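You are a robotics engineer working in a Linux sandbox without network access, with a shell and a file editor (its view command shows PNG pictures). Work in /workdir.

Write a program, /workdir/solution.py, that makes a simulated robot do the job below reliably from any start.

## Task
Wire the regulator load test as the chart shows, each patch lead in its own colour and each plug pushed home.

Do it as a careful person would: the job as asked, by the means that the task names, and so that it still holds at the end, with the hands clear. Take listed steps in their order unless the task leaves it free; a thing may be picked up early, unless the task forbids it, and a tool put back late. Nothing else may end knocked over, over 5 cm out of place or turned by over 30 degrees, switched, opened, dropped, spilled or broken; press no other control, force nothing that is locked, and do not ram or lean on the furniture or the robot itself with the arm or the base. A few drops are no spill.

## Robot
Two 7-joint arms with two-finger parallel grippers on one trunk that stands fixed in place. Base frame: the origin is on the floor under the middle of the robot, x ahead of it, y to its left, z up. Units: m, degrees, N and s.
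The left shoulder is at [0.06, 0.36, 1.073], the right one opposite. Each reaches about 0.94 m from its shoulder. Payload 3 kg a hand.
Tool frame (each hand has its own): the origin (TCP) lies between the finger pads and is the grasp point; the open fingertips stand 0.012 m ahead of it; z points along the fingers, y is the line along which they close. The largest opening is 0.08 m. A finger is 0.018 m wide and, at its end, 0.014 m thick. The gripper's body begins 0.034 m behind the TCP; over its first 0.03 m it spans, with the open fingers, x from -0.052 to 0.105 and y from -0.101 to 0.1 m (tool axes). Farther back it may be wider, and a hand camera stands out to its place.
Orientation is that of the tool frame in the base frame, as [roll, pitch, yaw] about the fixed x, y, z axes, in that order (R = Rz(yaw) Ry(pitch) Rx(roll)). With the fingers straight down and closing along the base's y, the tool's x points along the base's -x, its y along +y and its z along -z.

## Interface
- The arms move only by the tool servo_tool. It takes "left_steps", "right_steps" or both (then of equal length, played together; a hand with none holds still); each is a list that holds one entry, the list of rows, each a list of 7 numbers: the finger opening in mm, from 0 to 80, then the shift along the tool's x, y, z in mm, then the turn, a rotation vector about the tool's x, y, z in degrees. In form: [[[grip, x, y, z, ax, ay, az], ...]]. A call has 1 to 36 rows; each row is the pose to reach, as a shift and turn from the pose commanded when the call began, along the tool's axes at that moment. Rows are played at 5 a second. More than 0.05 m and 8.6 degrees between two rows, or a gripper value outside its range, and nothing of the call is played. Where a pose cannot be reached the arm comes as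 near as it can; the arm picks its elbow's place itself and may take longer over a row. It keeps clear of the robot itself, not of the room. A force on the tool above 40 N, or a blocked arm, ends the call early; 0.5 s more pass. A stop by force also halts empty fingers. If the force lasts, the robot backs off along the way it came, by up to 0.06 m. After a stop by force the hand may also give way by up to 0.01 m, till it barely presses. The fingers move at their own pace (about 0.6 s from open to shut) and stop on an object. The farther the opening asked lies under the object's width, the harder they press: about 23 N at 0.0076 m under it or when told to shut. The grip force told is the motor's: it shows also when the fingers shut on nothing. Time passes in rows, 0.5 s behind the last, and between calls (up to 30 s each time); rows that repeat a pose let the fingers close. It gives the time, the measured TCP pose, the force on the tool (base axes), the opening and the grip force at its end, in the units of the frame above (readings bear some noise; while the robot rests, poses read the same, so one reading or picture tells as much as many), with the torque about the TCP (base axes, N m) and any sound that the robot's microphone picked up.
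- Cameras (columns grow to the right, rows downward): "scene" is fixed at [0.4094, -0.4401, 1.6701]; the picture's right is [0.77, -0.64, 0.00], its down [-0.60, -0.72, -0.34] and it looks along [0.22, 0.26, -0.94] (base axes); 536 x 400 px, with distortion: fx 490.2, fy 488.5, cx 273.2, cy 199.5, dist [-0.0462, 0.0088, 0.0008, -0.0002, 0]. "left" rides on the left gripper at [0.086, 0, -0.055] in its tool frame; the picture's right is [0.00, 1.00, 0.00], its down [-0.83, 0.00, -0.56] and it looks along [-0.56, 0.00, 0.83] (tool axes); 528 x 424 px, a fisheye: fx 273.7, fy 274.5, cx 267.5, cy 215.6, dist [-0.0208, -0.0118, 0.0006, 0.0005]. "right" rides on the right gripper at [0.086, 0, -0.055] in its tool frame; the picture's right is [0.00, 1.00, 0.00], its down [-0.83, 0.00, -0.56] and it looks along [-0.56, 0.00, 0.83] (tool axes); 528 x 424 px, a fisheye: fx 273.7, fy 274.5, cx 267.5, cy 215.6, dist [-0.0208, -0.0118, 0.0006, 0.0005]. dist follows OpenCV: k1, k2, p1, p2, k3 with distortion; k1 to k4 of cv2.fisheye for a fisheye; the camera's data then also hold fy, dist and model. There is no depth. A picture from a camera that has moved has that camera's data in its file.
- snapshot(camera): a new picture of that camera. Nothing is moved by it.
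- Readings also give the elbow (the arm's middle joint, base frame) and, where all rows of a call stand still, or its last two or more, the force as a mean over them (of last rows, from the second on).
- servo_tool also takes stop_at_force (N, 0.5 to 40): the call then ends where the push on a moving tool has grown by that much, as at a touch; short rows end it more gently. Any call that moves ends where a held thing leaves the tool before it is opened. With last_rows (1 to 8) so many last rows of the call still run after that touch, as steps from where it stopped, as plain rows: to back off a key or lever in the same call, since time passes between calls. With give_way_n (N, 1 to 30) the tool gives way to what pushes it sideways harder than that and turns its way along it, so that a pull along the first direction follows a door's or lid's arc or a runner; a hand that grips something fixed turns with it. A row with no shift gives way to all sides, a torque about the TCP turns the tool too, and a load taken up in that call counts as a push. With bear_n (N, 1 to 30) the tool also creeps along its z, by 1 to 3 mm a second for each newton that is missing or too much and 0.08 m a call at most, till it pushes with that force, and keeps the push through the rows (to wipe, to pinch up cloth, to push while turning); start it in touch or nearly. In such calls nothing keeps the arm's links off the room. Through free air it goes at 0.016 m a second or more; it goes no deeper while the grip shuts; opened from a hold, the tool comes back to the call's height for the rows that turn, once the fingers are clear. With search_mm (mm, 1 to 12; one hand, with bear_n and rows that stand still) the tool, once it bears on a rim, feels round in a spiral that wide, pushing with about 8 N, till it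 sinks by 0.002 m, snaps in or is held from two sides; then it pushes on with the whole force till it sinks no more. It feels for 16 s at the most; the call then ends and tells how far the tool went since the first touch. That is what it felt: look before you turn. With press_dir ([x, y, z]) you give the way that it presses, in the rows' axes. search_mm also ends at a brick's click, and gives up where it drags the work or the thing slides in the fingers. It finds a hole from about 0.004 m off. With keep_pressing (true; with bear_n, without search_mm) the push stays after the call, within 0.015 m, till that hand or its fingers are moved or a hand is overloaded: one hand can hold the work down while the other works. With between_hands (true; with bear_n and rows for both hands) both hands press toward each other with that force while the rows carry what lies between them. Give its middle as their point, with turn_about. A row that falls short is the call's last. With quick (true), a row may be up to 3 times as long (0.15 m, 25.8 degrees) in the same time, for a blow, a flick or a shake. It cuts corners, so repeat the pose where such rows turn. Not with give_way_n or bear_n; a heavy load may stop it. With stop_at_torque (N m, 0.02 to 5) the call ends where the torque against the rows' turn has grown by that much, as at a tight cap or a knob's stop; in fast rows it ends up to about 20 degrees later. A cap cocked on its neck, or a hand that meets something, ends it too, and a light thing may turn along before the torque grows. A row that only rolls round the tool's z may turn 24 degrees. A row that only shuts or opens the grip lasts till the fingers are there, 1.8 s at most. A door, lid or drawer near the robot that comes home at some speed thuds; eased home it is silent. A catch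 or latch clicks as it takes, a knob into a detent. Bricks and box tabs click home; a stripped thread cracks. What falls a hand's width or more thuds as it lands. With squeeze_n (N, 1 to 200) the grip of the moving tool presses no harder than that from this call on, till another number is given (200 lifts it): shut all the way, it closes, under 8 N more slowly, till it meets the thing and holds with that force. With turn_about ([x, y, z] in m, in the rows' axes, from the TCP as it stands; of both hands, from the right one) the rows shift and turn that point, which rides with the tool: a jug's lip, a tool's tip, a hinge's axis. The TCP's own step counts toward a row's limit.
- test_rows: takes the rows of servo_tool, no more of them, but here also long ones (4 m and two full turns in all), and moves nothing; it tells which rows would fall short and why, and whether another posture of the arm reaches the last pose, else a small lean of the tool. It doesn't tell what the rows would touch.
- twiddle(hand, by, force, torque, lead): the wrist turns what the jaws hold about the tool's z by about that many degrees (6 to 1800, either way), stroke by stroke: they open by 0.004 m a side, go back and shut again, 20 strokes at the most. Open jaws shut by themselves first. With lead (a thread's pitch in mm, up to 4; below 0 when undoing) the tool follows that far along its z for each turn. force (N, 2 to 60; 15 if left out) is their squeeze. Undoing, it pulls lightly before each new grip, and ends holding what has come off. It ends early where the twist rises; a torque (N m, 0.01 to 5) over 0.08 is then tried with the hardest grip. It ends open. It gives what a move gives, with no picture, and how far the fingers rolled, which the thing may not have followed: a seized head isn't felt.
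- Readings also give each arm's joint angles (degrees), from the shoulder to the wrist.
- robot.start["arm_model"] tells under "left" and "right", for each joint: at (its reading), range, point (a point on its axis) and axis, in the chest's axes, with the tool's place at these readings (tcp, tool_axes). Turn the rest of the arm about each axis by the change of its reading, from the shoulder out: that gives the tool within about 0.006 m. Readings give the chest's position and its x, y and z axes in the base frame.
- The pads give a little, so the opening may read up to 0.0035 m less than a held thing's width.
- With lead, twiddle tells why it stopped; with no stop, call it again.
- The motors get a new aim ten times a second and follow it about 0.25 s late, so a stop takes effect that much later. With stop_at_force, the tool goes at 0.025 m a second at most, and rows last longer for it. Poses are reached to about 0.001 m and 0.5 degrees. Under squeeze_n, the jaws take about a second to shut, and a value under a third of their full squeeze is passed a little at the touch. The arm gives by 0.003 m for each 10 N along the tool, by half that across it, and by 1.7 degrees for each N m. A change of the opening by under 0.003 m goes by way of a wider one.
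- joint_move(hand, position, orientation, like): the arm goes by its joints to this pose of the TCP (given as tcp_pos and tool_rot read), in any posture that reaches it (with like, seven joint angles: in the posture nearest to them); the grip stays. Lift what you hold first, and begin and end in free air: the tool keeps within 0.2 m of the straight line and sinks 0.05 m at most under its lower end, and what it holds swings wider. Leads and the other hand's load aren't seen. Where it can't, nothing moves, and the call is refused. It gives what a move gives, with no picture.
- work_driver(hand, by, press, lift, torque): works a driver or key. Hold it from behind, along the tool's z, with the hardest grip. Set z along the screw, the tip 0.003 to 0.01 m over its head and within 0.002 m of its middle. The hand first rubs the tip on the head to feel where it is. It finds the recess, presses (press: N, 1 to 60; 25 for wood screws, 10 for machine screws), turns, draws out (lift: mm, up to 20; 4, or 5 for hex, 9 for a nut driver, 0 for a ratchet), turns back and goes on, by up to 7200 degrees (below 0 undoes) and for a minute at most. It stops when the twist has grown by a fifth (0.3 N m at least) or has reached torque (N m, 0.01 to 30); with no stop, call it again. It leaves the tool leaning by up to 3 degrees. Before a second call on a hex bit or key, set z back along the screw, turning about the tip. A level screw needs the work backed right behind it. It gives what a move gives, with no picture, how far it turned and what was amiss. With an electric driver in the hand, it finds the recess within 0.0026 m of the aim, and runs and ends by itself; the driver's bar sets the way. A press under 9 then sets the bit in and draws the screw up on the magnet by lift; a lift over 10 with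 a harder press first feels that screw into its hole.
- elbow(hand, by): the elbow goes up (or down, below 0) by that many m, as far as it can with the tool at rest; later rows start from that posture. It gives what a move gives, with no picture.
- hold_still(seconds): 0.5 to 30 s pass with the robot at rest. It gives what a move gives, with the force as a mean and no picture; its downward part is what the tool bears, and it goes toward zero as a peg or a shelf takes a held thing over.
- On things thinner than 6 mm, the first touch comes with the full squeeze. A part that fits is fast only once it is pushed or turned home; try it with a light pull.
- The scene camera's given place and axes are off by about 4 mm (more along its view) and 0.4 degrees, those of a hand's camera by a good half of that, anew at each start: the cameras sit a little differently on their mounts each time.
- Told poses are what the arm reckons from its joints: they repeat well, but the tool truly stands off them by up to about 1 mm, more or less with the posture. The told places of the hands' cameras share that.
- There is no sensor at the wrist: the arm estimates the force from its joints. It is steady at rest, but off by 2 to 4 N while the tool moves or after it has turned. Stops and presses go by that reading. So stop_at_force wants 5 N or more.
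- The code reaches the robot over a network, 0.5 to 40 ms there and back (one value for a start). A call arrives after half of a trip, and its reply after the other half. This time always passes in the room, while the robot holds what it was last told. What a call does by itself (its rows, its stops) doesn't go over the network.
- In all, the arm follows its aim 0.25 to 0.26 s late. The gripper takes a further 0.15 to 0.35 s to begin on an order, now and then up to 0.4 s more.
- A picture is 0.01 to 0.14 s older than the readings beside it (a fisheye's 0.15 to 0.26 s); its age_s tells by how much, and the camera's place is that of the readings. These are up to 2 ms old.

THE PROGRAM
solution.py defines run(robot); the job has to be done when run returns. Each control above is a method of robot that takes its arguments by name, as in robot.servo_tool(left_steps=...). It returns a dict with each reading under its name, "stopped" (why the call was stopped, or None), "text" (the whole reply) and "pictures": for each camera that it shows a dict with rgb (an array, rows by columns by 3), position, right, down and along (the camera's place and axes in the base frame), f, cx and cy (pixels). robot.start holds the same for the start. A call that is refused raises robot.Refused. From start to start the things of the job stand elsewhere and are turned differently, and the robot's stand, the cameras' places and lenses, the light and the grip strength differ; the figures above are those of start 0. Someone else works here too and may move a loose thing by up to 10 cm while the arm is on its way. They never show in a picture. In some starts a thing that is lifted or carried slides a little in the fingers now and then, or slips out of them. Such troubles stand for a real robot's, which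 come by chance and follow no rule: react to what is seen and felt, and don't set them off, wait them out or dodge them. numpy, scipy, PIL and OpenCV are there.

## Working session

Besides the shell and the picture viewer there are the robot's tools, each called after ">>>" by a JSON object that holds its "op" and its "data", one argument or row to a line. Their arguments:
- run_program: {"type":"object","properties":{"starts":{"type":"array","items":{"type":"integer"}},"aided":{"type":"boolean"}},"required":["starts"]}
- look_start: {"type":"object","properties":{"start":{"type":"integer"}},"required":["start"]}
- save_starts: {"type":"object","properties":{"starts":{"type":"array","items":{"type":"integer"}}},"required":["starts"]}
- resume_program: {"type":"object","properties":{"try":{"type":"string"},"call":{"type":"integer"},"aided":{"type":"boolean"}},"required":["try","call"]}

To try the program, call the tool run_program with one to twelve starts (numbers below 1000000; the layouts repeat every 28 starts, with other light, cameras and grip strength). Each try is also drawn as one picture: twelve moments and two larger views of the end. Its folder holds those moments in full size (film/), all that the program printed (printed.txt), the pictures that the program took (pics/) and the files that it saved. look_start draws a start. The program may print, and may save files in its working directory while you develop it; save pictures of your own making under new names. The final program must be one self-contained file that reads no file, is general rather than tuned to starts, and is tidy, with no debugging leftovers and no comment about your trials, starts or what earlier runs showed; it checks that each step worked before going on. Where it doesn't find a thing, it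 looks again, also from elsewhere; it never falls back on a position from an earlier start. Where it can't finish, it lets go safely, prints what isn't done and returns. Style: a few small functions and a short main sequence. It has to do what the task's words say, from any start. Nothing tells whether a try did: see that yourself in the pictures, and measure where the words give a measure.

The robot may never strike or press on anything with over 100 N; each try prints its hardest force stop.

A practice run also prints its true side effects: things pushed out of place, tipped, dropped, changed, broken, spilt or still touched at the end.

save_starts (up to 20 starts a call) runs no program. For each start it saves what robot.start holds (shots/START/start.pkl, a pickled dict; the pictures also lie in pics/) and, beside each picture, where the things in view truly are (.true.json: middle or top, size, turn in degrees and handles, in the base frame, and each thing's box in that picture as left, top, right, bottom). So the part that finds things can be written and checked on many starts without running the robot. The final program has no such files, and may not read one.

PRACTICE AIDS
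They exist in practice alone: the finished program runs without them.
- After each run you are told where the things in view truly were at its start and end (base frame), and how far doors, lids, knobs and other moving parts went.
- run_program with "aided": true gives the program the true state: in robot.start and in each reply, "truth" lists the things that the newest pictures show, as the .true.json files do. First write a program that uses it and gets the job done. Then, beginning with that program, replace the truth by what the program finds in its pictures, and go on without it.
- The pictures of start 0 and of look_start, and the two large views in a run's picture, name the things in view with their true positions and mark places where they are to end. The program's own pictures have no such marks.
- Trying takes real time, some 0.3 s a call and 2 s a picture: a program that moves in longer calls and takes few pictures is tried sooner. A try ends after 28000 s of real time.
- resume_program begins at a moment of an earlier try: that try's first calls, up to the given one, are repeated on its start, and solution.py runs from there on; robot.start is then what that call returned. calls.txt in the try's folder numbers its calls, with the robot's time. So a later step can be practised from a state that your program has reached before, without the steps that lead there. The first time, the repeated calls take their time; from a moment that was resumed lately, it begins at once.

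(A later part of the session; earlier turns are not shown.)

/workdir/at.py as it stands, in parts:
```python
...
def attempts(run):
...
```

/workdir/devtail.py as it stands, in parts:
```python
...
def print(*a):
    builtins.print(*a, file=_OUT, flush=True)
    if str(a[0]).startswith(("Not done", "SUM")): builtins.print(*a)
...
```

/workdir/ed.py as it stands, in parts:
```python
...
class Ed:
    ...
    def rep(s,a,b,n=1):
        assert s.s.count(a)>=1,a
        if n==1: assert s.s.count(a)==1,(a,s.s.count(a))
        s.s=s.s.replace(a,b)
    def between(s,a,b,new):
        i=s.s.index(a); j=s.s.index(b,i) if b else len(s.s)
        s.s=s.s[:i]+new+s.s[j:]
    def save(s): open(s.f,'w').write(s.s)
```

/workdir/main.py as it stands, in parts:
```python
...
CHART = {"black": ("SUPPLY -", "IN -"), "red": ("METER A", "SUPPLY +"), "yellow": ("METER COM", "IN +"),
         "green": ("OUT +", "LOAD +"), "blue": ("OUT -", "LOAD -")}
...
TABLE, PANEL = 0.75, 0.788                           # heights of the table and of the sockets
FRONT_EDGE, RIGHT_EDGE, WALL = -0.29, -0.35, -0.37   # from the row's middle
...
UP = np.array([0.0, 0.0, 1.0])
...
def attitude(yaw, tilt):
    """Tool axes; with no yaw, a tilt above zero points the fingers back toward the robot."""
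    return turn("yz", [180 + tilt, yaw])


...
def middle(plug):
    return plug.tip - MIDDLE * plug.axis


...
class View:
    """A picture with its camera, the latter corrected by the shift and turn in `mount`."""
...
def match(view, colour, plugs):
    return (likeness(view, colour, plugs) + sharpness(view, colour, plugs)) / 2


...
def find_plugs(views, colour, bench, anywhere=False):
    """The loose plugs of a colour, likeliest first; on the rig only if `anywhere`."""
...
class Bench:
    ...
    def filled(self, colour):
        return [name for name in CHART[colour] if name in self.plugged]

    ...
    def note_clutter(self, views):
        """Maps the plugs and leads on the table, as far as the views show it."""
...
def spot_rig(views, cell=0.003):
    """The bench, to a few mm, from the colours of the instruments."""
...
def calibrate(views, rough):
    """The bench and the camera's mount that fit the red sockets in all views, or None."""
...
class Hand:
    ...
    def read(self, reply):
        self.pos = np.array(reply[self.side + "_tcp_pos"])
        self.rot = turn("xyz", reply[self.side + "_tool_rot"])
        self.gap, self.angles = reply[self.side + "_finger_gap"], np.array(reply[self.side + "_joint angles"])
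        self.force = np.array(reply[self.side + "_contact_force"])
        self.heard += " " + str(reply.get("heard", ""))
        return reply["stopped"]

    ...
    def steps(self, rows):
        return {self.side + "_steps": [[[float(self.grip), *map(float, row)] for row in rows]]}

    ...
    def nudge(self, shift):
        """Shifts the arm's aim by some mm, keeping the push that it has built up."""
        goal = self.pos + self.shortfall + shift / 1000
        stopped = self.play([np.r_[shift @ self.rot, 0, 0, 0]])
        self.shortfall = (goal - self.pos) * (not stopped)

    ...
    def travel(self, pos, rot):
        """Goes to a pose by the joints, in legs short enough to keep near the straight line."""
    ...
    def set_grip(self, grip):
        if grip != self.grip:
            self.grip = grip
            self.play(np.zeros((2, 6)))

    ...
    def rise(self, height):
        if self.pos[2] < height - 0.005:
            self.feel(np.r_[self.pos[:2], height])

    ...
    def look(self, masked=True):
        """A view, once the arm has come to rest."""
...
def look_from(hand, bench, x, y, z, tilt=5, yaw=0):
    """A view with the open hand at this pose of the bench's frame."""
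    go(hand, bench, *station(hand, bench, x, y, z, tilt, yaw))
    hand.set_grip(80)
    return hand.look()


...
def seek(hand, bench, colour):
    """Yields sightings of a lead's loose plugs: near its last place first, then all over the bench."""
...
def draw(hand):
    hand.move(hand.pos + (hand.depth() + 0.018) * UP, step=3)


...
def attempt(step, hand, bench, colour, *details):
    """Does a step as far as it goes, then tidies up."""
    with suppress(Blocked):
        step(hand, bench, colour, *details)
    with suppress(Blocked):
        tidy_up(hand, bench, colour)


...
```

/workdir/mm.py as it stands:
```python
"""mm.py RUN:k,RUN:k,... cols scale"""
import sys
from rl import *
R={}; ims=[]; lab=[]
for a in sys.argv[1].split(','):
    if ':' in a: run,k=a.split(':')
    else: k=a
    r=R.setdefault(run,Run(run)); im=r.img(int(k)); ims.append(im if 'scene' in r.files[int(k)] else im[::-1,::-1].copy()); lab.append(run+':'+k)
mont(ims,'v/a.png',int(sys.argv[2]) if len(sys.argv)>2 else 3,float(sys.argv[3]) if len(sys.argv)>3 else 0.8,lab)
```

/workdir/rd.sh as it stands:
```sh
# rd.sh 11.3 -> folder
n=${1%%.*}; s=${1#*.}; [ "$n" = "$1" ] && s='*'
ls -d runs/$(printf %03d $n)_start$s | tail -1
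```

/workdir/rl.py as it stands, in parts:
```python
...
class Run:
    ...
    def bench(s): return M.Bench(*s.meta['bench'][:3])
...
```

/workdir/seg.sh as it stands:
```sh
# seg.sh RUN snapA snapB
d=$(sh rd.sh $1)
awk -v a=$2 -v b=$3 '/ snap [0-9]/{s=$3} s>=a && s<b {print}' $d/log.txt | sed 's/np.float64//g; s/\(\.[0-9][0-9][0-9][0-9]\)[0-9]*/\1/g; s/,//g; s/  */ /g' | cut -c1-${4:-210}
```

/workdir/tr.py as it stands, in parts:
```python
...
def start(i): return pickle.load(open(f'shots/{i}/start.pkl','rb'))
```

```bash
cd /workdir && sh seg.sh 53.1013 22 23 200; echo; sh seg.sh 53.1013 26 27 200; echo; sh seg.sh 53.1014 66 68 200 | tail -50
```

```text
 #142 snap 22
 close red 0.71 [ 0.4717 -0.3305 0.7578] [74.4 -8.2]
 grasp cost 0.55 [ 0.4731 -0.3253 0.7665] gap 22 lean 48 tilt 50
 #143 t217 servo [0.4822 -0.2908 0.7817] [-179.9 -50.0 -105.6] F [-0.5 -1.5 -0.4] gap 0.0218 q [42 32 -18 127 -32 60 -26] {'stop_at_force': 12} 
 slide35
 #144 t219 servo [0.4825 -0.2922 0.7671] [-179.9 -50.1 -105.7] F [0.4 1.8 0.4] gap 0.0218 q [41 35 -18 126 -32 59 -25] {'stop_at_force': 8} 
 #145 t222 servo [0.4709 -0.3326 0.768] [-179.8 -50.0 -105.7] F [-0.8 -0.3 -0.6] gap 0.0218 q [40 33 -20 132 -35 55 -25] {'stop_at_force': 10} 
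 #146 t223 servo [0.4741 -0.3255 0.768] [-179.9 -50.1 -105.6] F [-0.4 -1.1 0.2] gap 0.0218 q [40 33 -20 131 -35 56 -25] {'stop_at_force': 10} 
 #147 t223 servo [0.4725 -0.3259 0.7669] [179.8 -49.6 -105.4] F [1.2 1.8 1.0] gap 0.0218 q [39 33 -20 131 -35 55 -25] {'stop_at_force': 8} 
 #148 t224 servo [0.4726 -0.3258 0.7672] [179.9 -49.6 -105.4] F [2.6 1.9 1.0] gap 0.0023 q [40 33 -20 131 -35 56 -25] 
 #149 t226 servo [0.4727 -0.3257 0.7668] [179.8 -49.6 -105.4] F [2.7 2.1 0.6] gap 0.0224 q [39 33 -20 131 -35 56 -25] 
 #150 t227 servo [0.4727 -0.3255 0.7651] [-179.9 -50.1 -105.6] F [-0.5 -0.9 -0.2] gap 0.0224 q [40 33 -20 131 -35 56 -25] {'stop_at_force': 8} stopped in row 3 (right hand): the force on the tool chan
 #151 t228 servo [0.4728 -0.3254 0.765] [-179.9 -50.2 -105.6] F [-2.1 -1.5 11.2] gap 0.0224 q [40 34 -20 130 -35 56 -25] {'stop_at_force': 14} 
 #152 t230 servo [0.4723 -0.3246 0.765] [179.8 -49.9 -105.4] F [-4.8 1.7 9.9] gap 0.0023 q [39 33 -20 131 -35 56 -25] 
 #153 t231 servo [0.4724 -0.3246 0.7651] [179.8 -49.8 -105.4] F [-1.9 -0.6 -0.5] gap 0.0224 q [39 33 -20 131 -35 56 -25] 
 #154 t235 servo [0.473 -0.3254 0.84] [179.8 -49.8 -105.4] F [1.1 0.3 -0.8] gap 0.0224 q [40 21 -21 134 -36 64 -28] {'stop_at_force': 10} 
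 #155 t237 servo [0.4818 -0.3243 0.8531] [-173.0 -40.8 -121.6] F [-0.4 0.6 -1.0] gap 0.0224 q [38 17 -22 134 -30 60 -23] {'stop_at_force': 10} 
 #156 t238 servo [0.49 -0.326 0.8665] [-169.3 -30.2 -135.2] F [1.4 1.2 2.0] gap 0.0224 q [36 13 -23 137 -25 54 -16] {'stop_at_force': 10} 
 #157 t239 servo [0.4987 -0.3258 0.8797] [-169.5 -19.5 -146.1] F [-0.9 -1.6 -0.9] gap 0.0224 q [34 8 -24 139 -19 48 -11] {'stop_at_force': 10} 
 #158 t241 servo [0.5074 -0.3252 0.8937] [-170.8 -9.3 -157.4] F [1.2 2.1 -0.8] gap 0.0224 q [32 4 -25 142 -14 41 -4] {'stop_at_force': 10} 
 #159 t242 servo [0.5151 -0.3252 0.906] [-174.4 1.1 -168.0] F [1.7 -2.9 0.3] gap 0.0224 q [31 1 -26 147 -10 32 2] {'stop_at_force': 10} 
 #160 t243 servo [0.5246 -0.3258 0.9206] [179.6 9.8 179.9] F [-1.4 1.4 -1.2] gap 0.0224 q [30 -2 -26 150 -4 22 7] {'stop_at_force': 10} 
 #161 t245 servo [0.5246 -0.3258 0.9206] [179.7 9.8 179.9] F [-1.4 1.3 -1.0] gap 0.0205 q [30 -2 -26 150 -4 22 7] 
== red ['IN -' 'SUPPLY -'] False
 #162 t247 joint [0.5342 -0.2718 0.9396] [-179.9 -4.9 -180.0] F [-0.5 1.0 0.3] gap 0.0205 q [10 2 0 136 1 47 10] 
 #163 t248 servo [0.5344 -0.2713 0.9397] [-179.9 -4.9 179.9] F [0.2 1.5 -0.6] gap 0.0799 q [10 2 0 136 1 47 10] 
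 #164 t249 hold_ [0.5344 -0.2713 0.9397] [-179.9 -4.9 179.9] F [0.0 1.8 -0.5] gap 0.0799 q [10 2 0 136 1 47 10] {'seconds': 0.6} 

 #178 snap 26
 close red 0.64 [ 0.477 -0.3596 0.76 ] [101. -12.7]
 grasp cost 0.68 [ 0.476 -0.3541 0.7688] gap 22 lean 53 tilt 50
 #179 t269 servo [0.4713 -0.334 0.7851] [179.6 -50.2 -78.6] F [-0.6 -1.3 1.0] gap 0.0221 q [47 26 -27 142 -61 44 -24] {'stop_at_force': 12} 
 slide20
 #180 t271 servo [0.4726 -0.3333 0.7696] [179.6 -50.2 -78.6] F [0.4 4.0 2.2] gap 0.0221 q [46 29 -26 141 -61 43 -23] {'stop_at_force': 8} 
 #181 t272 servo [0.4776 -0.3629 0.7698] [180.0 -49.9 -79.2] F [0.6 0.8 1.8] gap 0.0221 q [44 29 -29 141 -65 40 -22] {'stop_at_force': 10} 
 #182 t273 servo [0.4758 -0.3549 0.7707] [-179.9 -49.9 -79.3] F [-0.5 -0.3 1.7] gap 0.0221 q [45 29 -28 141 -64 41 -22] {'stop_at_force': 10} 
 #183 t274 servo [0.4758 -0.3544 0.7681] [-179.9 -49.9 -78.8] F [0.2 -1.1 -0.9] gap 0.0221 q [45 30 -28 141 -65 40 -22] {'stop_at_force': 8} 
 #184 t276 servo [0.476 -0.3541 0.7684] [-179.9 -49.9 -78.8] F [-0.7 -0.7 0.0] gap 0.001 q [45 30 -28 141 -64 41 -22] 
 #185 t277 servo [0.476 -0.3541 0.7684] [-179.9 -49.9 -78.8] F [-1.1 -0.8 -0.6] gap 0.0221 q [45 30 -28 141 -64 41 -22] 
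 #186 t278 servo [0.4763 -0.3533 0.765] [-179.8 -50.1 -79.3] F [0.1 0.8 0.1] gap 0.0221 q [45 30 -28 141 -64 41 -22] {'stop_at_force': 8} stopped in row 3 (right hand): the force on the tool changed b
 #187 t279 servo [0.4765 -0.3542 0.7652] [-179.8 -50.1 -79.3] F [0.8 1.0 0.8] gap 0.0023 q [45 30 -28 141 -64 40 -21] 
 #188 t280 servo [0.4765 -0.3542 0.7652] [-179.8 -50.1 -79.3] F [0.6 1.3 -0.2] gap 0.0224 q [45 30 -28 141 -64 40 -21] 
 #189 t284 servo [0.4757 -0.3543 0.8396] [-179.8 -50.1 -79.3] F [0.6 -0.7 -0.8] gap 0.0224 q [46 16 -29 146 -63 49 -29] {'stop_at_force': 10} 
 #190 t286 servo [0.483 -0.3534 0.8519] [-170.8 -42.6 -98.8] F [0.8 -0.5 0.3] gap 0.0224 q [43 13 -29 144 -54 47 -25] {'stop_at_force': 10} 
 #191 t287 servo [0.4899 -0.355 0.8617] [-166.0 -33.8 -114.7] F [-0.2 0.1 -0.5] gap 0.0224 q [41 10 -30 144 -45 45 -21] {'stop_at_force': 10} 
 #192 t288 servo [0.4961 -0.3544 0.8741] [-164.3 -24.1 -128.4] F [-0.7 0.7 0.2] gap 0.0224 q [39 7 -30 144 -37 42 -16] {'stop_at_force': 10} 
 #193 t290 servo [0.5037 -0.3539 0.8856] [-165.7 -14.7 -140.7] F [-1.1 -0.7 0.1] gap 0.0224 q [36 5 -31 144 -28 39 -12] {'stop_at_force': 10} 
 #194 t291 servo [0.5106 -0.3536 0.8975] [-168.2 -5.2 -153.6] F [1.6 -0.4 0.2] gap 0.0224 q [35 2 -32 146 -21 34 -6] {'stop_at_force': 10} 
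 #195 t292 servo [0.5177 -0.3551 0.9081] [-173.2 3.0 -166.0] F [0.4 1.1 0.6] gap 0.0224 q [33 0 -32 148 -13 28 -2] {'stop_at_force': 10} 
 #196 t294 servo [0.5243 -0.3541 0.9202] [-179.9 9.9 -179.9] F [0.4 -0.6 -2.0] gap 0.0224 q [33 -3 -32 151 -4 22 4] {'stop_at_force': 10} 
 #197 t296 servo [0.5244 -0.3542 0.9203] [-179.9 9.8 -179.9] F [0.1 0.0 -1.7] gap 0.0205 q [33 -3 -32 150 -4 22 4] 
== red ['IN -' 'SUPPLY -'] False
 #198 t297 joint [0.5342 -0.3003 0.9401] [-179.7 -4.9 180.0] F [0.3 -0.7 -1.3] gap 0.0205 q [9 2 -2 137 0 46 7] 
 #199 t299 servo [0.5342 -0.3001 0.9401] [-180.0 -4.9 180.0] F [0.6 -0.1 -1.4] gap 0.0795 q [9 2 -2 137 1 46 6] 
 #200 t300 hold_ [0.5342 -0.3001 0.9401] [-180.0 -4.9 180.0] F [0.5 -0.3 -1.2] gap 0.0795 q [9 2 -2 137 1 46 6] {'seconds': 0.6} 

 #514 t832 servo [0.6501 -0.2203 0.8153] [179.4 39.6 179.7] F [-8.6 0.0 9.3] gap 0.011 q [39 39 -23 133 2 -26 23] 
 #515 t833 servo [0.6497 -0.2202 0.8145] [179.5 39.7 179.6] F [-7.8 -2.6 14.0] gap 0.011 q [39 39 -23 133 2 -26 23] 
 #516 t834 servo [0.6495 -0.2201 0.8144] [179.4 40.0 179.6] F [-5.6 -2.1 16.8] gap 0.011 q [39 39 -23 133 3 -27 23] 
 #517 t834 servo [0.6493 -0.2201 0.8144] [179.3 40.3 179.5] F [-3.1 -1.4 20.3] gap 0.011 q [39 39 -23 133 3 -27 23] 
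 #518 t835 servo [0.6492 -0.22 0.8143] [179.3 40.4 179.5] F [-3.5 -1.5 22.4] gap 0.011 q [39 39 -23 133 3 -27 23] 
 #519 t836 servo [0.6493 -0.2199 0.8142] [179.2 40.4 179.4] F [-3.5 -1.6 24.4] gap 0.011 q [39 39 -23 133 3 -27 23] 
 #520 t836 servo [0.6494 -0.2198 0.8142] [179.2 40.5 179.4] F [-3.0 -1.7 24.4] gap 0.011 q [39 39 -23 133 3 -27 23] 
 pushed 11 16.7 [-2. 0.3 23.9] []
 #521 t837 servo [0.6496 -0.2197 0.8145] [179.5 39.9 179.7] F [0.9 0.3 0.9] gap 0.011 q [39 39 -24 133 3 -26 23] 
 #522 t838 servo [0.6495 -0.2197 0.8144] [179.5 39.9 179.7] F [1.1 -0.3 0.8] gap 0.02 q [39 39 -24 133 3 -26 23] 
 #523 t840 servo [0.6613 -0.2197 0.81] [-179.5 32.1 -179.7] F [-0.9 0.4 -1.0] gap 0.02 q [34 37 -20 129 -2 -14 22] {'stop_at_force': 10} 
 #524 t840 servo [0.6604 -0.2204 0.8097] [179.9 32.0 180.0] F [0.3 0.9 1.2] gap 0.02 q [33 36 -19 129 -2 -14 22] {'stop_at_force': 10} 
 #525 t841 servo [0.6604 -0.2204 0.8097] [179.9 32.0 180.0] F [0.3 1.0 1.1] gap 0.0 q [33 36 -19 129 -2 -14 22] 
 #526 t843 servo [0.6604 -0.2204 0.8097] [179.9 32.0 180.0] F [0.2 0.5 1.2] gap 0.02 q [33 36 -19 129 -2 -14 22] 
 #527 t843 servo [0.6605 -0.2203 0.8107] [179.9 32.0 180.0] F [0.0 0.7 -0.2] gap 0.02 q [33 36 -19 129 -2 -14 22] {'stop_at_force': 10} 
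 #528 t844 servo [0.6604 -0.2203 0.8096] [179.9 32.0 180.0] F [0.3 0.4 0.3] gap 0.02 q [33 36 -19 129 -2 -14 22] {'stop_at_force': 10} 
 #529 t845 servo [0.6604 -0.2204 0.8096] [179.9 32.0 180.0] F [0.1 0.4 0.3] gap 0.0 q [33 36 -19 129 -2 -14 22] 
 #530 t847 servo [0.6604 -0.2203 0.8096] [179.9 32.0 180.0] F [0.2 0.2 0.2] gap 0.02 q [33 36 -19 129 -2 -14 22] 
SUM crash Traceback (most recent call last):
 File "solution.py" line 1392 in run
 try: _run(_P)
 ~~~~^^^^
 File "solution.py" line 1323 in run
 wire(hand bench)
 ~~~~^^^^^^^^^^^^^
 File "solution.py" line 1303 in wire
 attempt(start_over if tries[colour] == 6 else advance hand bench colour)
 ~~~~~~~^^^^^^^^^^^^^^^^^^^^^^^^^^^^^^^^^^^^^^^^^^^^^^^^^^^^^^^^^^^^^^^^^^^^
 File "solution.py" line 1291 in attempt
 step(hand bench colour *details)
 ~~~~^^^^^^^^^^^^^^^^^^^^^^^^^^^^^^^
 File "solution.py" line 1265 in advance
 return pick(hand bench colour plug grasp) and plug_in(hand bench colour name)
 ~~~~~~~^^^^^^^^^^^^^^^^^^^^^^^^^^^
 File "solution.py" line 1234 in plug_in
 seat(hand bench colour name)
 ~~~~^^^^^^^^^^^^^^^^^^^^^^^^^^^
 File "solution.py" line 1213 in seat
 draw(hand)
 ~~~~^^^^^^
 File "solution.py" line 1186 in draw
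 hand.move(hand.pos + (hand.depth() + 0.018) * UP step=3)
 ~~~~~~~~~~^^
 File "solution.py" line 693 in depth
 return PANEL - (self.pos + self.rot @ self.held.tip)[2]
 ^^^^^^^^^^^^^
AttributeError: 'NoneType' object has no attribute 'tip'

 #531 snap 67
SUM z [] 0
```

```bash
cd /workdir && python3 mm.py 53.1013:20,22,24,26,30,34,38,42,46 3 0.9
```

```text
(no output)
```

View /workdir/v/a.png

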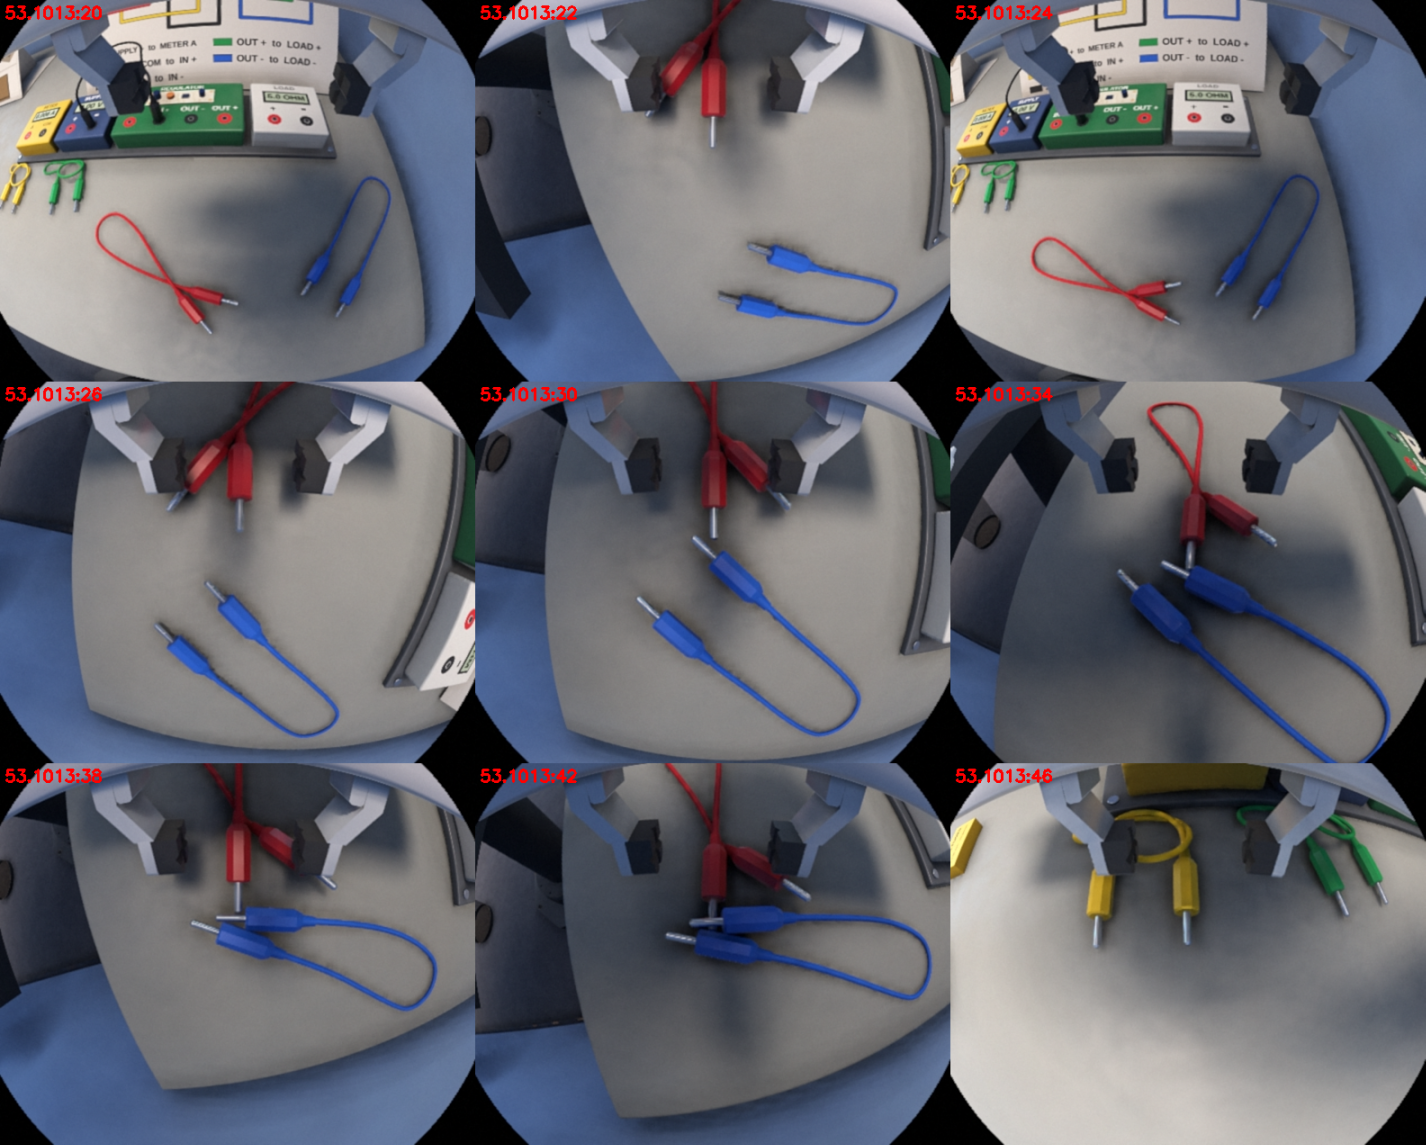

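```bash
cd /workdir && python3 mm.py 53.1023:22,26,30,34,38,42,83,91,92,53.1014:65,66,67 4 0.75
```

```text
(no output)
```

View /workdir/v/a.png

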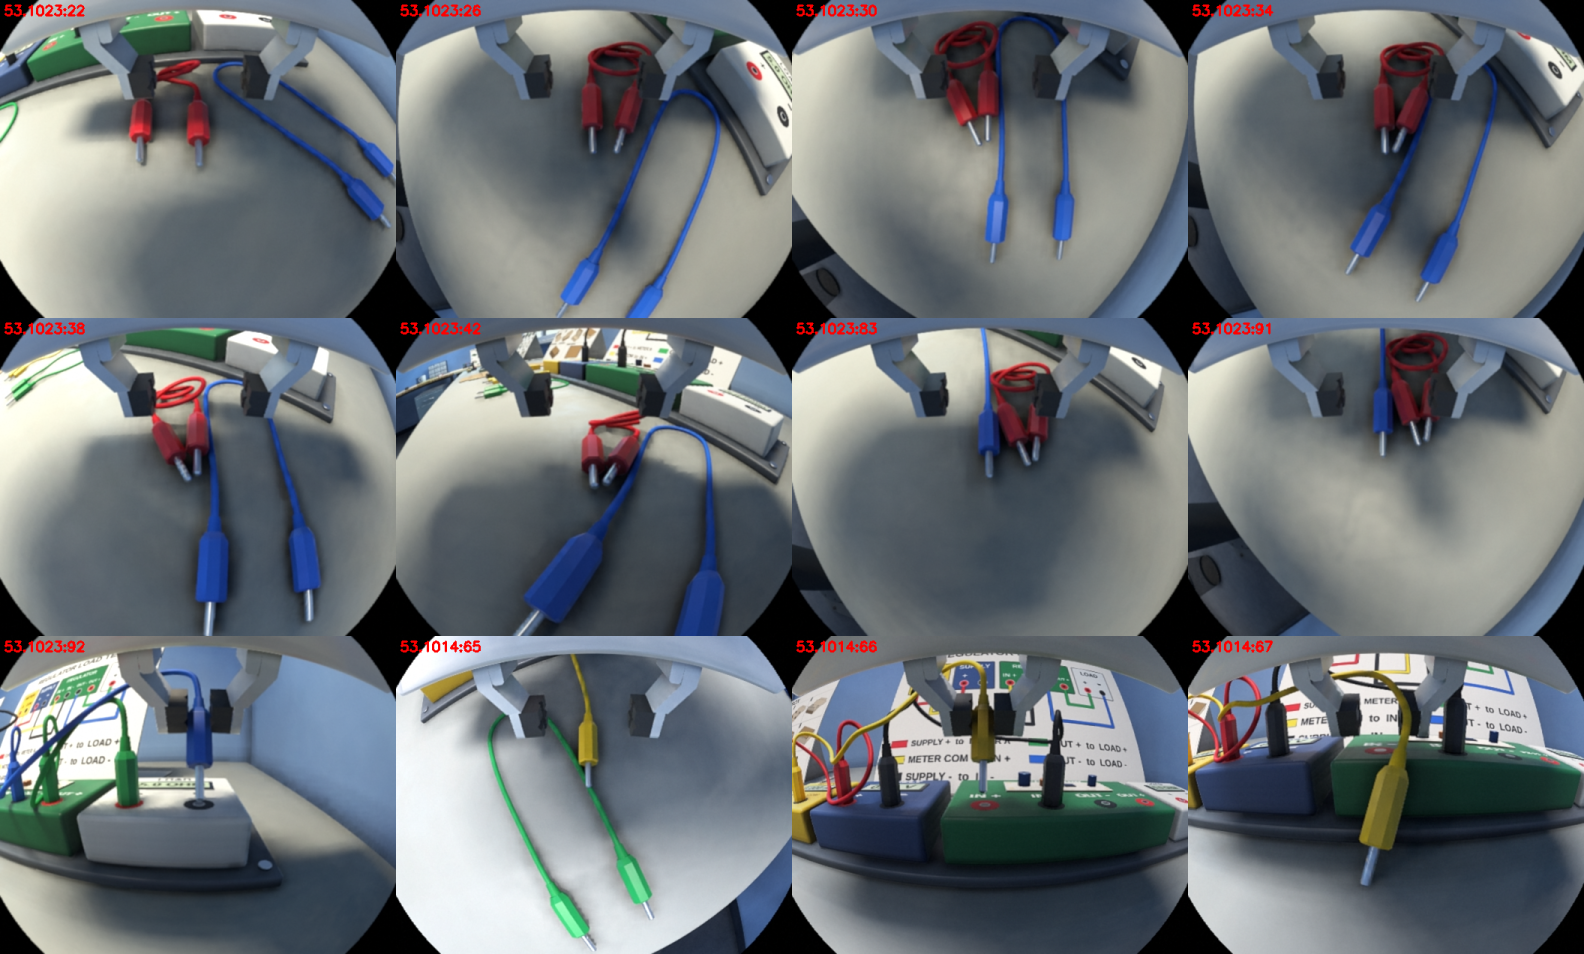

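```bash
cd /workdir && cat rd.sh; ls *.py | tr '\n' ' '; cat > st5.py <<'E'
import glob,re,os
from at import attempts
rows=[];sl=[]
for d in sorted(glob.glob('runs/04[4-9]_start*')+glob.glob('runs/05*_start*')):
    m=re.match(r'runs/0(\d+)_start(\d+)$',d)
    if not m or not os.path.exists(d+'/log.txt'): continue
    run=m[1]+'.'+m[2]
    try: A=attempts(run)
    except Exception as e: continue
    for k,(ok,t) in enumerate(A):
        h=re.search(r'H(\.\d+)\((-?[\d.]+)\)/(\.\d+)\((-?[\d.]+)\)',t)
        if h: rows.append((float(h[2]),ok,run,k,t[h.start():h.start()+130], 'lay' in t[:h.start()]))
        s=re.search(r'slide(\d+)',t)
        if s: sl.append((run,k,s[1],ok,bool(h), re.findall(r'G\S+',t)[-1]))
print(len(rows),sum(r[1] for r in rows))
for r in sorted(rows,key=lambda r:-r[0])[:26]: print(r[1:4],r[5],r[4])
for s in sl: print(s)
E
python3 st5.py
```

```text
# rd.sh 11.3 -> folder
n=${1%%.*}; s=${1#*.}; [ "$n" = "$1" ] && s='*'
ls -d runs/$(printf %03d $n)_start$s | tail -1
at.py cam.py devtail.py e1.py e10.py e11.py e2.py e3.py e4.py e5.py e6.py e7.py e8.py e9.py ed.py final.py g1.py g2.py g3.py g4.py g5.py gdata.py gdata2.py gev.py gfar.py gview.py kin.py lib0.py main.py main_v1.py main_v10.py main_v11.py main_v12.py main_v2.py main_v3.py main_v4.py main_v5.py main_v6.py main_v7.py main_v8.py main_v9.py meas1.py meas2.py mkx.py mm.py mont.py p1.py p2.py p3.py p4.py p5.py p6.py rl.py sh.py solution.py t1.py t10.py t11.py t12.py t13.py t14.py t15.py t16.py t17.py t18.py t19.py t2.py t20.py t21.py t22.py t23.py t24.py t25.py t3.py t4.py t5.py t6.py t7.py t8.py t9.py tr.py 376 358
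(True, '52.1145', 11) False H.41(13.1)/.44(-12.9) e(-6,-1,2;p78/85) BLOCKED:get_clear>go>go_straight CAUGHT[-0.14,0.07,0.92,-10.0] BLOCKED:get_clear>go>go_str
(False, '53.1013', 14) True H.52(12.8)/.45(1.5) pk0.0,0.3,0.4,0.6,0.9,1.1 sea12.2 str-3.8 push8:21.1:17 push10:18.2:23 H.23(-1.5)/.28(62.9) lay
(False, '53.1023', 18) True H.40(12.2)/.37(23.3) pk3.1 sea15.9 H.43(0.2)/.40(19.1) pk7.1 push10:21.0:16 File"solution.py",line1392,inrun try:_run(_P) ~~~~^^^^
(False, '51.1011', 11) True H.51(12.1)/.46(5.3) pk0.5,0.4,1.1,1.3 sea8.2 push6:21.0:10 push10:19.0:22 H.30(-2.2)/.30(23.8) lay
(False, '52.1135', 17) True H.46(9.7)/.47(13.6) e(5,0,-1;p65/60) lay
(True, '51.1006', 5) True H.52(9.1)/.47(-0.1) pk6.2 push7:15.4:19S red:.64/-/-0.2
(False, '53.1014', 7) True H.51(8.7)/.45(5.7) pk1.9,2.0,2.1,2.0,1.8,1.9,1.8,7.5 str7.6 push11:16.7:24 File"solution.py",line1392,inrun try:_run(_P) ~~~~^^^^ 
(True, '53.1020', 4) False H.47(7.2)/.43(0.9) pk6.5 push7:15.2:19S yel:.89/-/-0.4
(True, '44.183', 1) True H.57(7.0)/.5(5.4) e(2,0,0;p90/84) pk-0.2,0.2,-0.1,5.3 str-5.6 push10:14.8:20S yel:.64/-/2.0 POP H.61(-0.5)/.60(-4.0) e(-1,1,1;p90/
(True, '47.183', 0) False H.56(6.8)/.5(0.6) e(2,1,0;p90/85) pk-0.1,-0.3,-0.3,5.3 str-4.7 push10:14.5:21S yel:.66/-/2.2 POP H.59(-0.8)/.59(3.3) e(-1,1,0;p86/
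(True, '51.1001', 8) True H.55(5.6)/.48(0.3) pk0.8,1.5,-0.5 push9:15.4:22S gre:.62/-/1.2
(True, '51.1008', 1) True H.61(5.2)/.55(4.8) pk7.0 push6:15.8:17S bla:.74/-/-0.4
(True, '51.1010', 4) True H.51(4.9)/.52(2.9) pk4.4 sea8.8 push8:15.9:19S yel:.62/-/0.4
(True, '51.1011', 5) True H.56(4.9)/.50(1.9) pk1.2,0.2 sea10.6 push9:16.3:21S yel:.54/-/1.0
(True, '53.1022', 6) True H.54(4.9)/.49(-1.1) pk0.7,4.6 sea8.4 str-6.0 push11:16.1:22S red:.94/-/0.4
(True, '52.1140', 5) True H.59(4.8)/.54(-3.2) e(-1,1,0;p89/90) pk-0.4,-0.3,1.3 sea10.4 push10:15.8:23S yel:.87/-/0.2
(True, '53.1012', 0) True H.64(4.8)/.57(0.5) pk-0.9,-0.8,7.0 push9:15.4:22S bla:.98/-/0.2
(True, '52.1130', 6) True H.50(4.5)/.44(-3.0) e(1,1,1;p89/83) pk-0.4,2.4,-0.7,4.6 sea9.1 push9:15.8:21S gre:.9/-/0.3
(True, '52.1140', 4) True H.61(4.4)/.54(2.7) e(1,0,0;p88/84) pk5.1 push11:12.0:22 push7:7.3:22 H.58(5.0)/.57(1.0) e(3,1,0;p90/88) pk-0.2,6.8 push8:15.4:18S 
(True, '52.1122', 8) True H.41(4.2)/.34(3.8) e(0,0,0;p90/90) pk7.0 push7:15.5:18S gre:.74/-/0.1
(True, '53.1017', 4) True H.53(4.2)/.49(3.0) pk-0.6,-0.3,-0.5,4.8 sea9.4 push9:15.5:22S yel:.91/-/0.2
(True, '53.1024', 9) True H.57(4.1)/.51(3.3) pk1.0,-0.4 sea10.3 push9:15.5:23S blu:.91/-/-0.2
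(False, '52.1135', 19) False H.48(4.0)/.47(1.2) e(-2,0,0;p90/89) pk0.1,-0.6,5.9 push8:15.4:19S gre:.52/-/-0.4 blu:.9/-/-0.1 blu:.68/-/0.3
(True, '52.1143', 1) True H.66(4.0)/.61(-1.2) e(0,0,0;p86/85) pk2.3,0.1 push9:11.6:22 push8:16.5:20S bla:.99/-/-0.3
(True, '53.1024', 10) True H.58(4.0)/.52(3.8) pk5.4 push7:15.6:17S blu:.92/-/0.1
(True, '51.1006', 10) True H.58(3.9)/.51(1.6) pk1.3,6.7 push9:15.6:21S blu:.69/-/0.6
('52.1122', 1, '50', False, False, 'G1.7/g18/l76/t20')
('52.1122', 2, '20', True, True, 'G0.0/g22/l36/t40')
('52.1130', 6, '20', True, True, 'G0.6/g22/l70/t20')
('52.1131', 2, '35', True, True, 'G0.2/g22/l40/t50')
('52.1141', 8, '20', True, True, 'G0.6/g22/l70/t20')
('52.1143', 8, '20', True, True, 'G0.6/g22/l70/t20')
('53.1013', 2, '35', False, False, 'G0.5/g22/l48/t50')
('53.1013', 3, '20', False, False, 'G0.6/g22/l53/t50')
('53.1013', 4, '35', False, False, 'G0.3/g22/l40/t50')
('53.1013', 5, '35', False, False, 'G0.6/g22/l60/t30')
('53.1013', 6, '35', False, False, 'G0.7/g22/l40/t50')
('53.1013', 8, '20', False, False, 'G0.1/g22/l40/t50')
('53.1016', 6, '20', True, True, 'G0.0/g22/l40/t50')
('53.1017', 6, '20', False, True, 'G0.6/g22/l74/t20')
('53.1020', 4, '20', True, True, 'G0.0/g22/l40/t50')
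('53.1023', 2, '50', False, False, 'G1.4/g22/l90/t0')
('53.1023', 3, '35', False, False, 'G1.6/g22/l70/t20')
('53.1023', 18, '35', False, True, 'G2.0/g22/l80/t10')
```

```bash
cd /workdir && cat mkx.py ed.py; sed -n 200,215p runs/053_start1023/calls.txt | cut -c1-150
```

```text
"""mkx.py expfile RUN:snap,RUN:snap... : builds an experiment(robot, hand, bench, info) for resume_program; prints the call numbers."""
import sys,numpy as np, main as M
from rl import Run
cases=[]
for a in sys.argv[2].split(','):
    run,k=a.split(':'); r=Run(run); k=int(k); l=r.log[k]; b=r.bench(); pl=set()
    for line in open(r.d+'/log.txt'):
        if ' snap %d\n'%k in line: break
        if line.startswith('=='): pl=set(eval(line[line.index('['):line.index(']')+1]))
    cases.append(dict(tag=a,pos=list(l['pos']),mount=r.meta['mount'].tolist(),bench=[float(x) for x in r.meta['bench'][:3]],plugged=sorted(pl),colour=l.get('colour'),held=[x.tolist() for x in l.get('held',[])]))
    print(r.d[5:],'call',l['n'])
s=open('main.py').read()+open('devtail.py').read()+open(sys.argv[1]).read()+f'''
def _run(robot):
    hand = Hand(robot, "right")
    info = min({cases}, key=lambda c: np.linalg.norm(hand.pos - c["pos"]))
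    hand.mount = np.array(info["mount"]); bench = Bench(*info["bench"]); hand.arm.wall = bench.origin[1] + WALL
    _META.update(mount=hand.mount, bench=info["bench"])
    bench.plugged = set(info["plugged"]); hand.grip = 0 if hand.holds() else round(hand.gap * 1000)
    info["name"] = min(SOCKETS, key=lambda n: np.linalg.norm(bench.socket(n) - hand.pos))
    if info["held"]: info["held"] = Plug(*map(np.array, info["held"]))
    print("SUM", info["tag"])
    experiment(robot, hand, bench, info)
'''
open('solution.py','w').write(s)
"""Small editing helpers for main.py."""
class Ed:
    def __init__(s,f='main.py'): s.f=f; s.s=open(f).read()
    def rep(s,a,b,n=1):
        assert s.s.count(a)>=1,a
        if n==1: assert s.s.count(a)==1,(a,s.s.count(a))
        s.s=s.s.replace(a,b)
    def between(s,a,b,new):
        i=s.s.index(a); j=s.s.index(b,i) if b else len(s.s)
        s.s=s.s[:i]+new+s.s[j:]
    def save(s): open(s.f,'w').write(s.s)
200 296.6 s hold_still
201 296.6 s snapshot
202 297.8 s joint_move
203 300.3 s servo_tool
204 301.4 s hold_still
205 301.4 s snapshot
206 303.1 s servo_tool
207 304.6 s servo_tool
208 306.7 s servo_tool
209 310.2 s servo_tool
210 311.6 s servo_tool
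211 313.1 s joint_move
212 314.8 s servo_tool
213 315.9 s hold_still
214 315.9 s snapshot
215 317.2 s joint_move
```

```bash
cd /workdir && cmp main.py main_v12.py && echo same && cat > p7.py <<'E'
from ed import Ed
e=Ed()
# crash after a failed regrip
e.rep('''        else:
            draw(hand)


def carry''','''        elif hand.held:
            draw(hand)


def carry''')
# a refused call is a blocked move
e.rep('''        return self.read(self.robot.servo_tool(**self.steps(rows), **options))
''','''        try:
            return self.read(self.robot.servo_tool(**self.steps(rows), **options))
        except self.robot.Refused as refusal:
            raise Blocked from refusal
''')
# a plug held by its very tail is laid down again
e.rep('''and held.tip @ held.axis > 0.026''','''and 0.026 < held.tip @ held.axis < 0.042''')
# slides cost more, and aren't repeated
e.rep('''/ 50) + 5 * np.sqrt(run_up)''','''/ 50) + 55 * run_up''')
e.rep('''def alike(grasp, other):
    return np.linalg.norm(grasp.pos - other.pos) < 0.015 and np.trace(grasp.rot.T @ other.rot) > 2.85
''','''def slides(grasp):
    return bool(np.any(grasp.via != grasp.pos))


def alike(grasp, other):
    return np.linalg.norm(grasp.pos - other.pos) < 0.015 and np.trace(grasp.rot.T @ other.rot) > 2.85
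''')
e.rep('''        return grasp.cost + sum((-0.7 if other is planned else 1) * alike(grasp, other) for other in bench.tried)

    options''','''        return (grasp.cost + 2 * slid * slides(grasp)
                + sum((-0.7 if other is planned else 1) * alike(grasp, other) for other in bench.tried))

    slid = sum(slides(other) for other in bench.tried
               if other is not planned and np.linalg.norm(other.pos - middle(plug)) < 0.08)
    options''')
e.rep('''    if np.any(grasp.via != grasp.pos):
''','''    if slides(grasp):
''')
e.rep('''    if not close_on(hand, plug, grasp):
        return False
''','''    bench.tried[-1] = grasp
    if not close_on(hand, plug, grasp):
        return False
''')
e.rep('''def close_on(hand, plug, grasp):''','''def spread(hand):
    """Opens the fingers while they bear lightly on what lies beside a plug, which drags that aside."""
    print("  spread")  # DEV
    hand.nudge(-1.2 * UP)
    for _ in range(4):
        hand.set_grip(min(hand.grip + 9, 80))


def close_on(hand, plug, grasp):''')
e.rep('''        if hand.pos[2] > grasp.pos[2] + 0.004:
            break
''','''        if hand.pos[2] > grasp.pos[2] + 0.004:
            if hand.pos[2] < PANEL:
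                spread(hand)
            break
''')
# the survey: a blocked look is tried again from elsewhere
e.between('''def survey(robot, hand):''','''def seek(''','''def measure_bench(hand, rough):
    """Calibrates the hand's camera on the rig and notes where the leads lie; gives the bench, or None."""
    hand.arm.wall = rough.origin[1] + WALL
    views = [look_from(hand, rough, -0.15, side, 0.95) for side in (-0.2, 0, 0.2)]
    rough = spot_rig(views)
    close = [look_from(hand, rough, x, side, 0.89, tilt, yaw) for x, side, tilt, yaw in (
        (-0.05, 0.13, -35, 0), (-0.06, 0.06, 0, -35), (-0.06, -0.1, 0, 35), (-0.05, -0.1, -35, 0))]
    fit = calibrate(views + close, rough)
    if fit is None:
        return None
    bench, hand.mount = fit
    hand.arm.wall = bench.origin[1] + WALL
    bench.note_clutter(views)
    for colour in CHART:
        for plug in find_plugs(views, colour, bench)[:1]:
            bench.last_seen[colour] = middle(plug)
    return bench


def survey(robot, hand):
    """Finds the rig in the first pictures, or else from other places; gives the bench, or None."""
    views = [View(picture) for picture in robot.start["pictures"].values()]
    for y in (None, -0.2, -0.4, 0.0):
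        with suppress(Blocked):
            if y is not None:
                hand.travel(np.array([0.55, y, 1.08]), attitude(0, 0))
                views = [hand.look(), View(robot.snapshot(camera="scene")["pictures"]["scene"])]
            if bench := measure_bench(hand, spot_rig(views)):
                return bench
    return None


''')
e.save()
E
python3 p7.py && python3 -c "import main" && awk 'length>120 && !/# DEV/' main.py; cat > e12.py <<'E'
def experiment(robot, hand, bench, info):
    bench.last_seen["red"] = hand.pos
    hand.rise(0.86)
    for _ in range(4):
        attempt(advance, hand, bench, "red")
        print("==", "red", sorted(bench.plugged), bool(bench.filled("red")))
        if bench.filled("red"): break
E
python3 mkx.py e12.py 53.1023:30,53.1013:26
```

```text
same
053_start1023 call 205
053_start1013 call 178
```

>>> {"op": "resume_program", "data": {
  "try": "053_start1023",
  "call": 205
}}

```text
start 1023: the program ran to its end; ended at 466 s after 114 calls; force stops 0; side effects: none; picture: runs/054_start1023/film.png
truly, at the start (base frame, m): yellow patch lead middle [0.702, 0.048, 0.756]; yellow patch plug middle [0.623, 0.1, 0.756], turned -80.0 degrees; yellow patch plug middle [0.63, 0.057, 0.756], turned -80.0 degrees; green patch lead middle [0.69, -0.086, 0.753]; green patch plug middle [0.606, -0.054, 0.756], turned -95.0 degrees; green patch plug middle [0.602, -0.098, 0.756], turned -95.0 degrees; black patch lead middle [0.696, -0.191, 0.753]; black patch plug middle [0.614, -0.187, 0.756], turned -86.0 degrees; black patch plug middle [0.617, -0.231, 0.756], turned -86.0 degrees; red patch lead middle [0.7, -0.291, 0.761]; red patch plug middle [0.659, -0.264, 0.756], turned -96.0 degrees; red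 patch plug middle [0.654, -0.307, 0.756], turned -96.0 degrees; blue patch lead middle [0.678, -0.372, 0.753]; blue patch plug middle [0.587, -0.405, 0.756], turned -57.0 degrees; blue patch plug middle [0.611, -0.442, 0.756], turned -57.0 degrees; logic analyser middle [0.64, 0.23, 0.758], turned 7.0 degrees
truly, at the end (base frame, m): yellow patch lead middle [0.702, 0.048, 0.756]; yellow patch plug middle [0.623, 0.1, 0.756], turned -80.0 degrees; yellow patch plug middle [0.63, 0.057, 0.756], turned -80.0 degrees; green patch lead middle [0.69, -0.086, 0.753]; green patch plug middle [0.606, -0.054, 0.756], turned -95.0 degrees; green patch plug middle [0.602, -0.098, 0.756], turned -95.0 degrees; black patch lead middle [0.8, -0.145, 0.864]; black patch plug middle [0.764, -0.112, 0.799], turned -101.0 degrees; black patch plug middle [0.764, -0.211, 0.799], turned -89.0 degrees; red patch lead middle [0.644, -0.338, 0.759]; red patch plug middle [0.603, -0.361, 0.756], turned -37.0 degrees; red patch plug middle [0.623, -0.378, 0.756], turned -49.0 degrees; blue patch lead middle [0.679, -0.374, 0.753]; blue patch plug middle [0.589, -0.41, 0.756], turned -58.0 degrees; blue patch plug middle [0.611, -0.442, 0.756], turned -57.0 degrees; brown kit box inner wall middle [0.537, 0.43, 0.751], turned to 0.0 degrees (shut 90.0, open 0.0)
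truly, parts that move: brown kit box inner wall turns from 90 (shut) to 0 (open) degrees: 0 at the start, 0 to 0 on the way, 0 at the end
SUM 53.1023:30
SUM z [] 0
SUM cpu 16 calls 114 pics 18 red- red- red- red-
```

```bash
cd /workdir && python3 at.py 54.1023 all; sh seg.sh 54.1023 3 4 170; python3 mm.py 54.1023:3,7,11,15 4 0.75
```

```text
--- 54.1023
0 - [0-3] red R(-114,-176,757;34,-3)(-129,-165,758;57,-9) G0.7/g22/l79/t20 C.7 G0.3/g22/l90/t0 spread
1 - [4-7] red R(-112,-176,757;35,0)(-129,-165,757;58,-4) G2.5/g22/l70/t20 C.71 G2.1/g22/l80/t10 slide35
2 - [8-11] red R(-159,-180,756;53,-1)(-142,-193,756;35,0) G3.7/g22/l50/t40 C.7 G3.0/g22/l50/t40 spread
3 - [12-15] red R(-160,-178,757;54,-3)(-143,-193,756;38,-1) G3.5/g22/l43/t50 C.72 G2.8/g22/l36/t50 spread
4 - [16-17] end 
 #16 snap 3
 close red 0.7 [ 0.6375 -0.3443 0.7562] [60.2 -0.8]
 grasp cost 0.30 [ 0.6371 -0.3451 0.7665] gap 22 lean 90 tilt 0
 #17 t327 servo [0.6365 -0.3448 0.7825] [-179.9 -0.1 -119.5] F [-0.2 0.1 0.0] gap 0.022 q [-1 33 2 120 -3 27 -57] {'stop_at_force': 12} 
 #18 t329 servo [0.6373 -0.346 0.775] [-179.8 0.3 -120.0] F [-1.0 1.0 0.0] gap 0.022 q [-1 34 2 120 -2 26 -57] {'stop_at_force': 8} stopped in row 6 (right hand): the for
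 #19 t331 servo [0.6367 -0.3451 0.775] [-180.0 0.0 -119.7] F [1.6 -0.5 0.9] gap 0.022 q [-1 34 2 120 -3 26 -57] {'stop_at_force': 14} stopped in row 6 (right hand): the f
 spread
 #20 t331 servo [0.6368 -0.3452 0.7749] [-179.9 0.1 -119.7] F [-0.9 -0.7 5.6] gap 0.0218 q [-1 34 2 120 -3 26 -57] 
 #21 t333 servo [0.6366 -0.3452 0.7752] [-180.0 0.0 -119.7] F [-0.1 0.8 0.9] gap 0.0308 q [-1 34 2 120 -3 26 -57] 
 #22 t334 servo [0.6366 -0.3452 0.7752] [-180.0 0.0 -119.7] F [1.3 -0.1 0.7] gap 0.0398 q [-1 34 2 120 -3 26 -57] 
 #23 t335 servo [0.6366 -0.3452 0.7752] [-180.0 0.0 -119.7] F [1.8 -0.4 1.3] gap 0.0488 q [-1 34 2 120 -3 26 -57] 
 #24 t336 servo [0.6365 -0.3453 0.7752] [-180.0 0.0 -119.7] F [1.5 -0.5 0.9] gap 0.0579 q [-1 34 2 120 -3 26 -57] 
 #25 t340 servo [0.6365 -0.3453 0.8391] [-180.0 0.0 -119.7] F [-1.8 -0.1 -1.0] gap 0.0579 q [-2 26 3 122 -2 33 -57] {'stop_at_force': 10} 
 #26 t341 servo [0.6364 -0.3451 0.8394] [-180.0 0.0 -119.7] F [-1.2 0.4 -1.3] gap 0.0198 q [-2 25 3 122 -2 33 -57] 
== red ['IN -' 'SUPPLY -'] False
 #27 t343 joint [0.6354 -0.4044 0.9399] [-179.9 -4.8 180.0] F [-0.4 -0.7 -0.1] gap 0.0198 q [-8 16 4 116 -2 52 -3] 
 #28 t345 servo [0.6353 -0.4047 0.9399] [-179.9 -4.8 -179.9] F [-0.8 -0.7 0.0] gap 0.0794 q [-8 16 4 116 -2 52 -3] 
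 #29 t346 hold_ [0.6353 -0.4047 0.9399] [-179.9 -4.8 -179.9] F [-0.9 -0.8 -0.2] gap 0.0794 q [-8 16 4 116 -2 52 -3] {'seconds': 0.6} 
```

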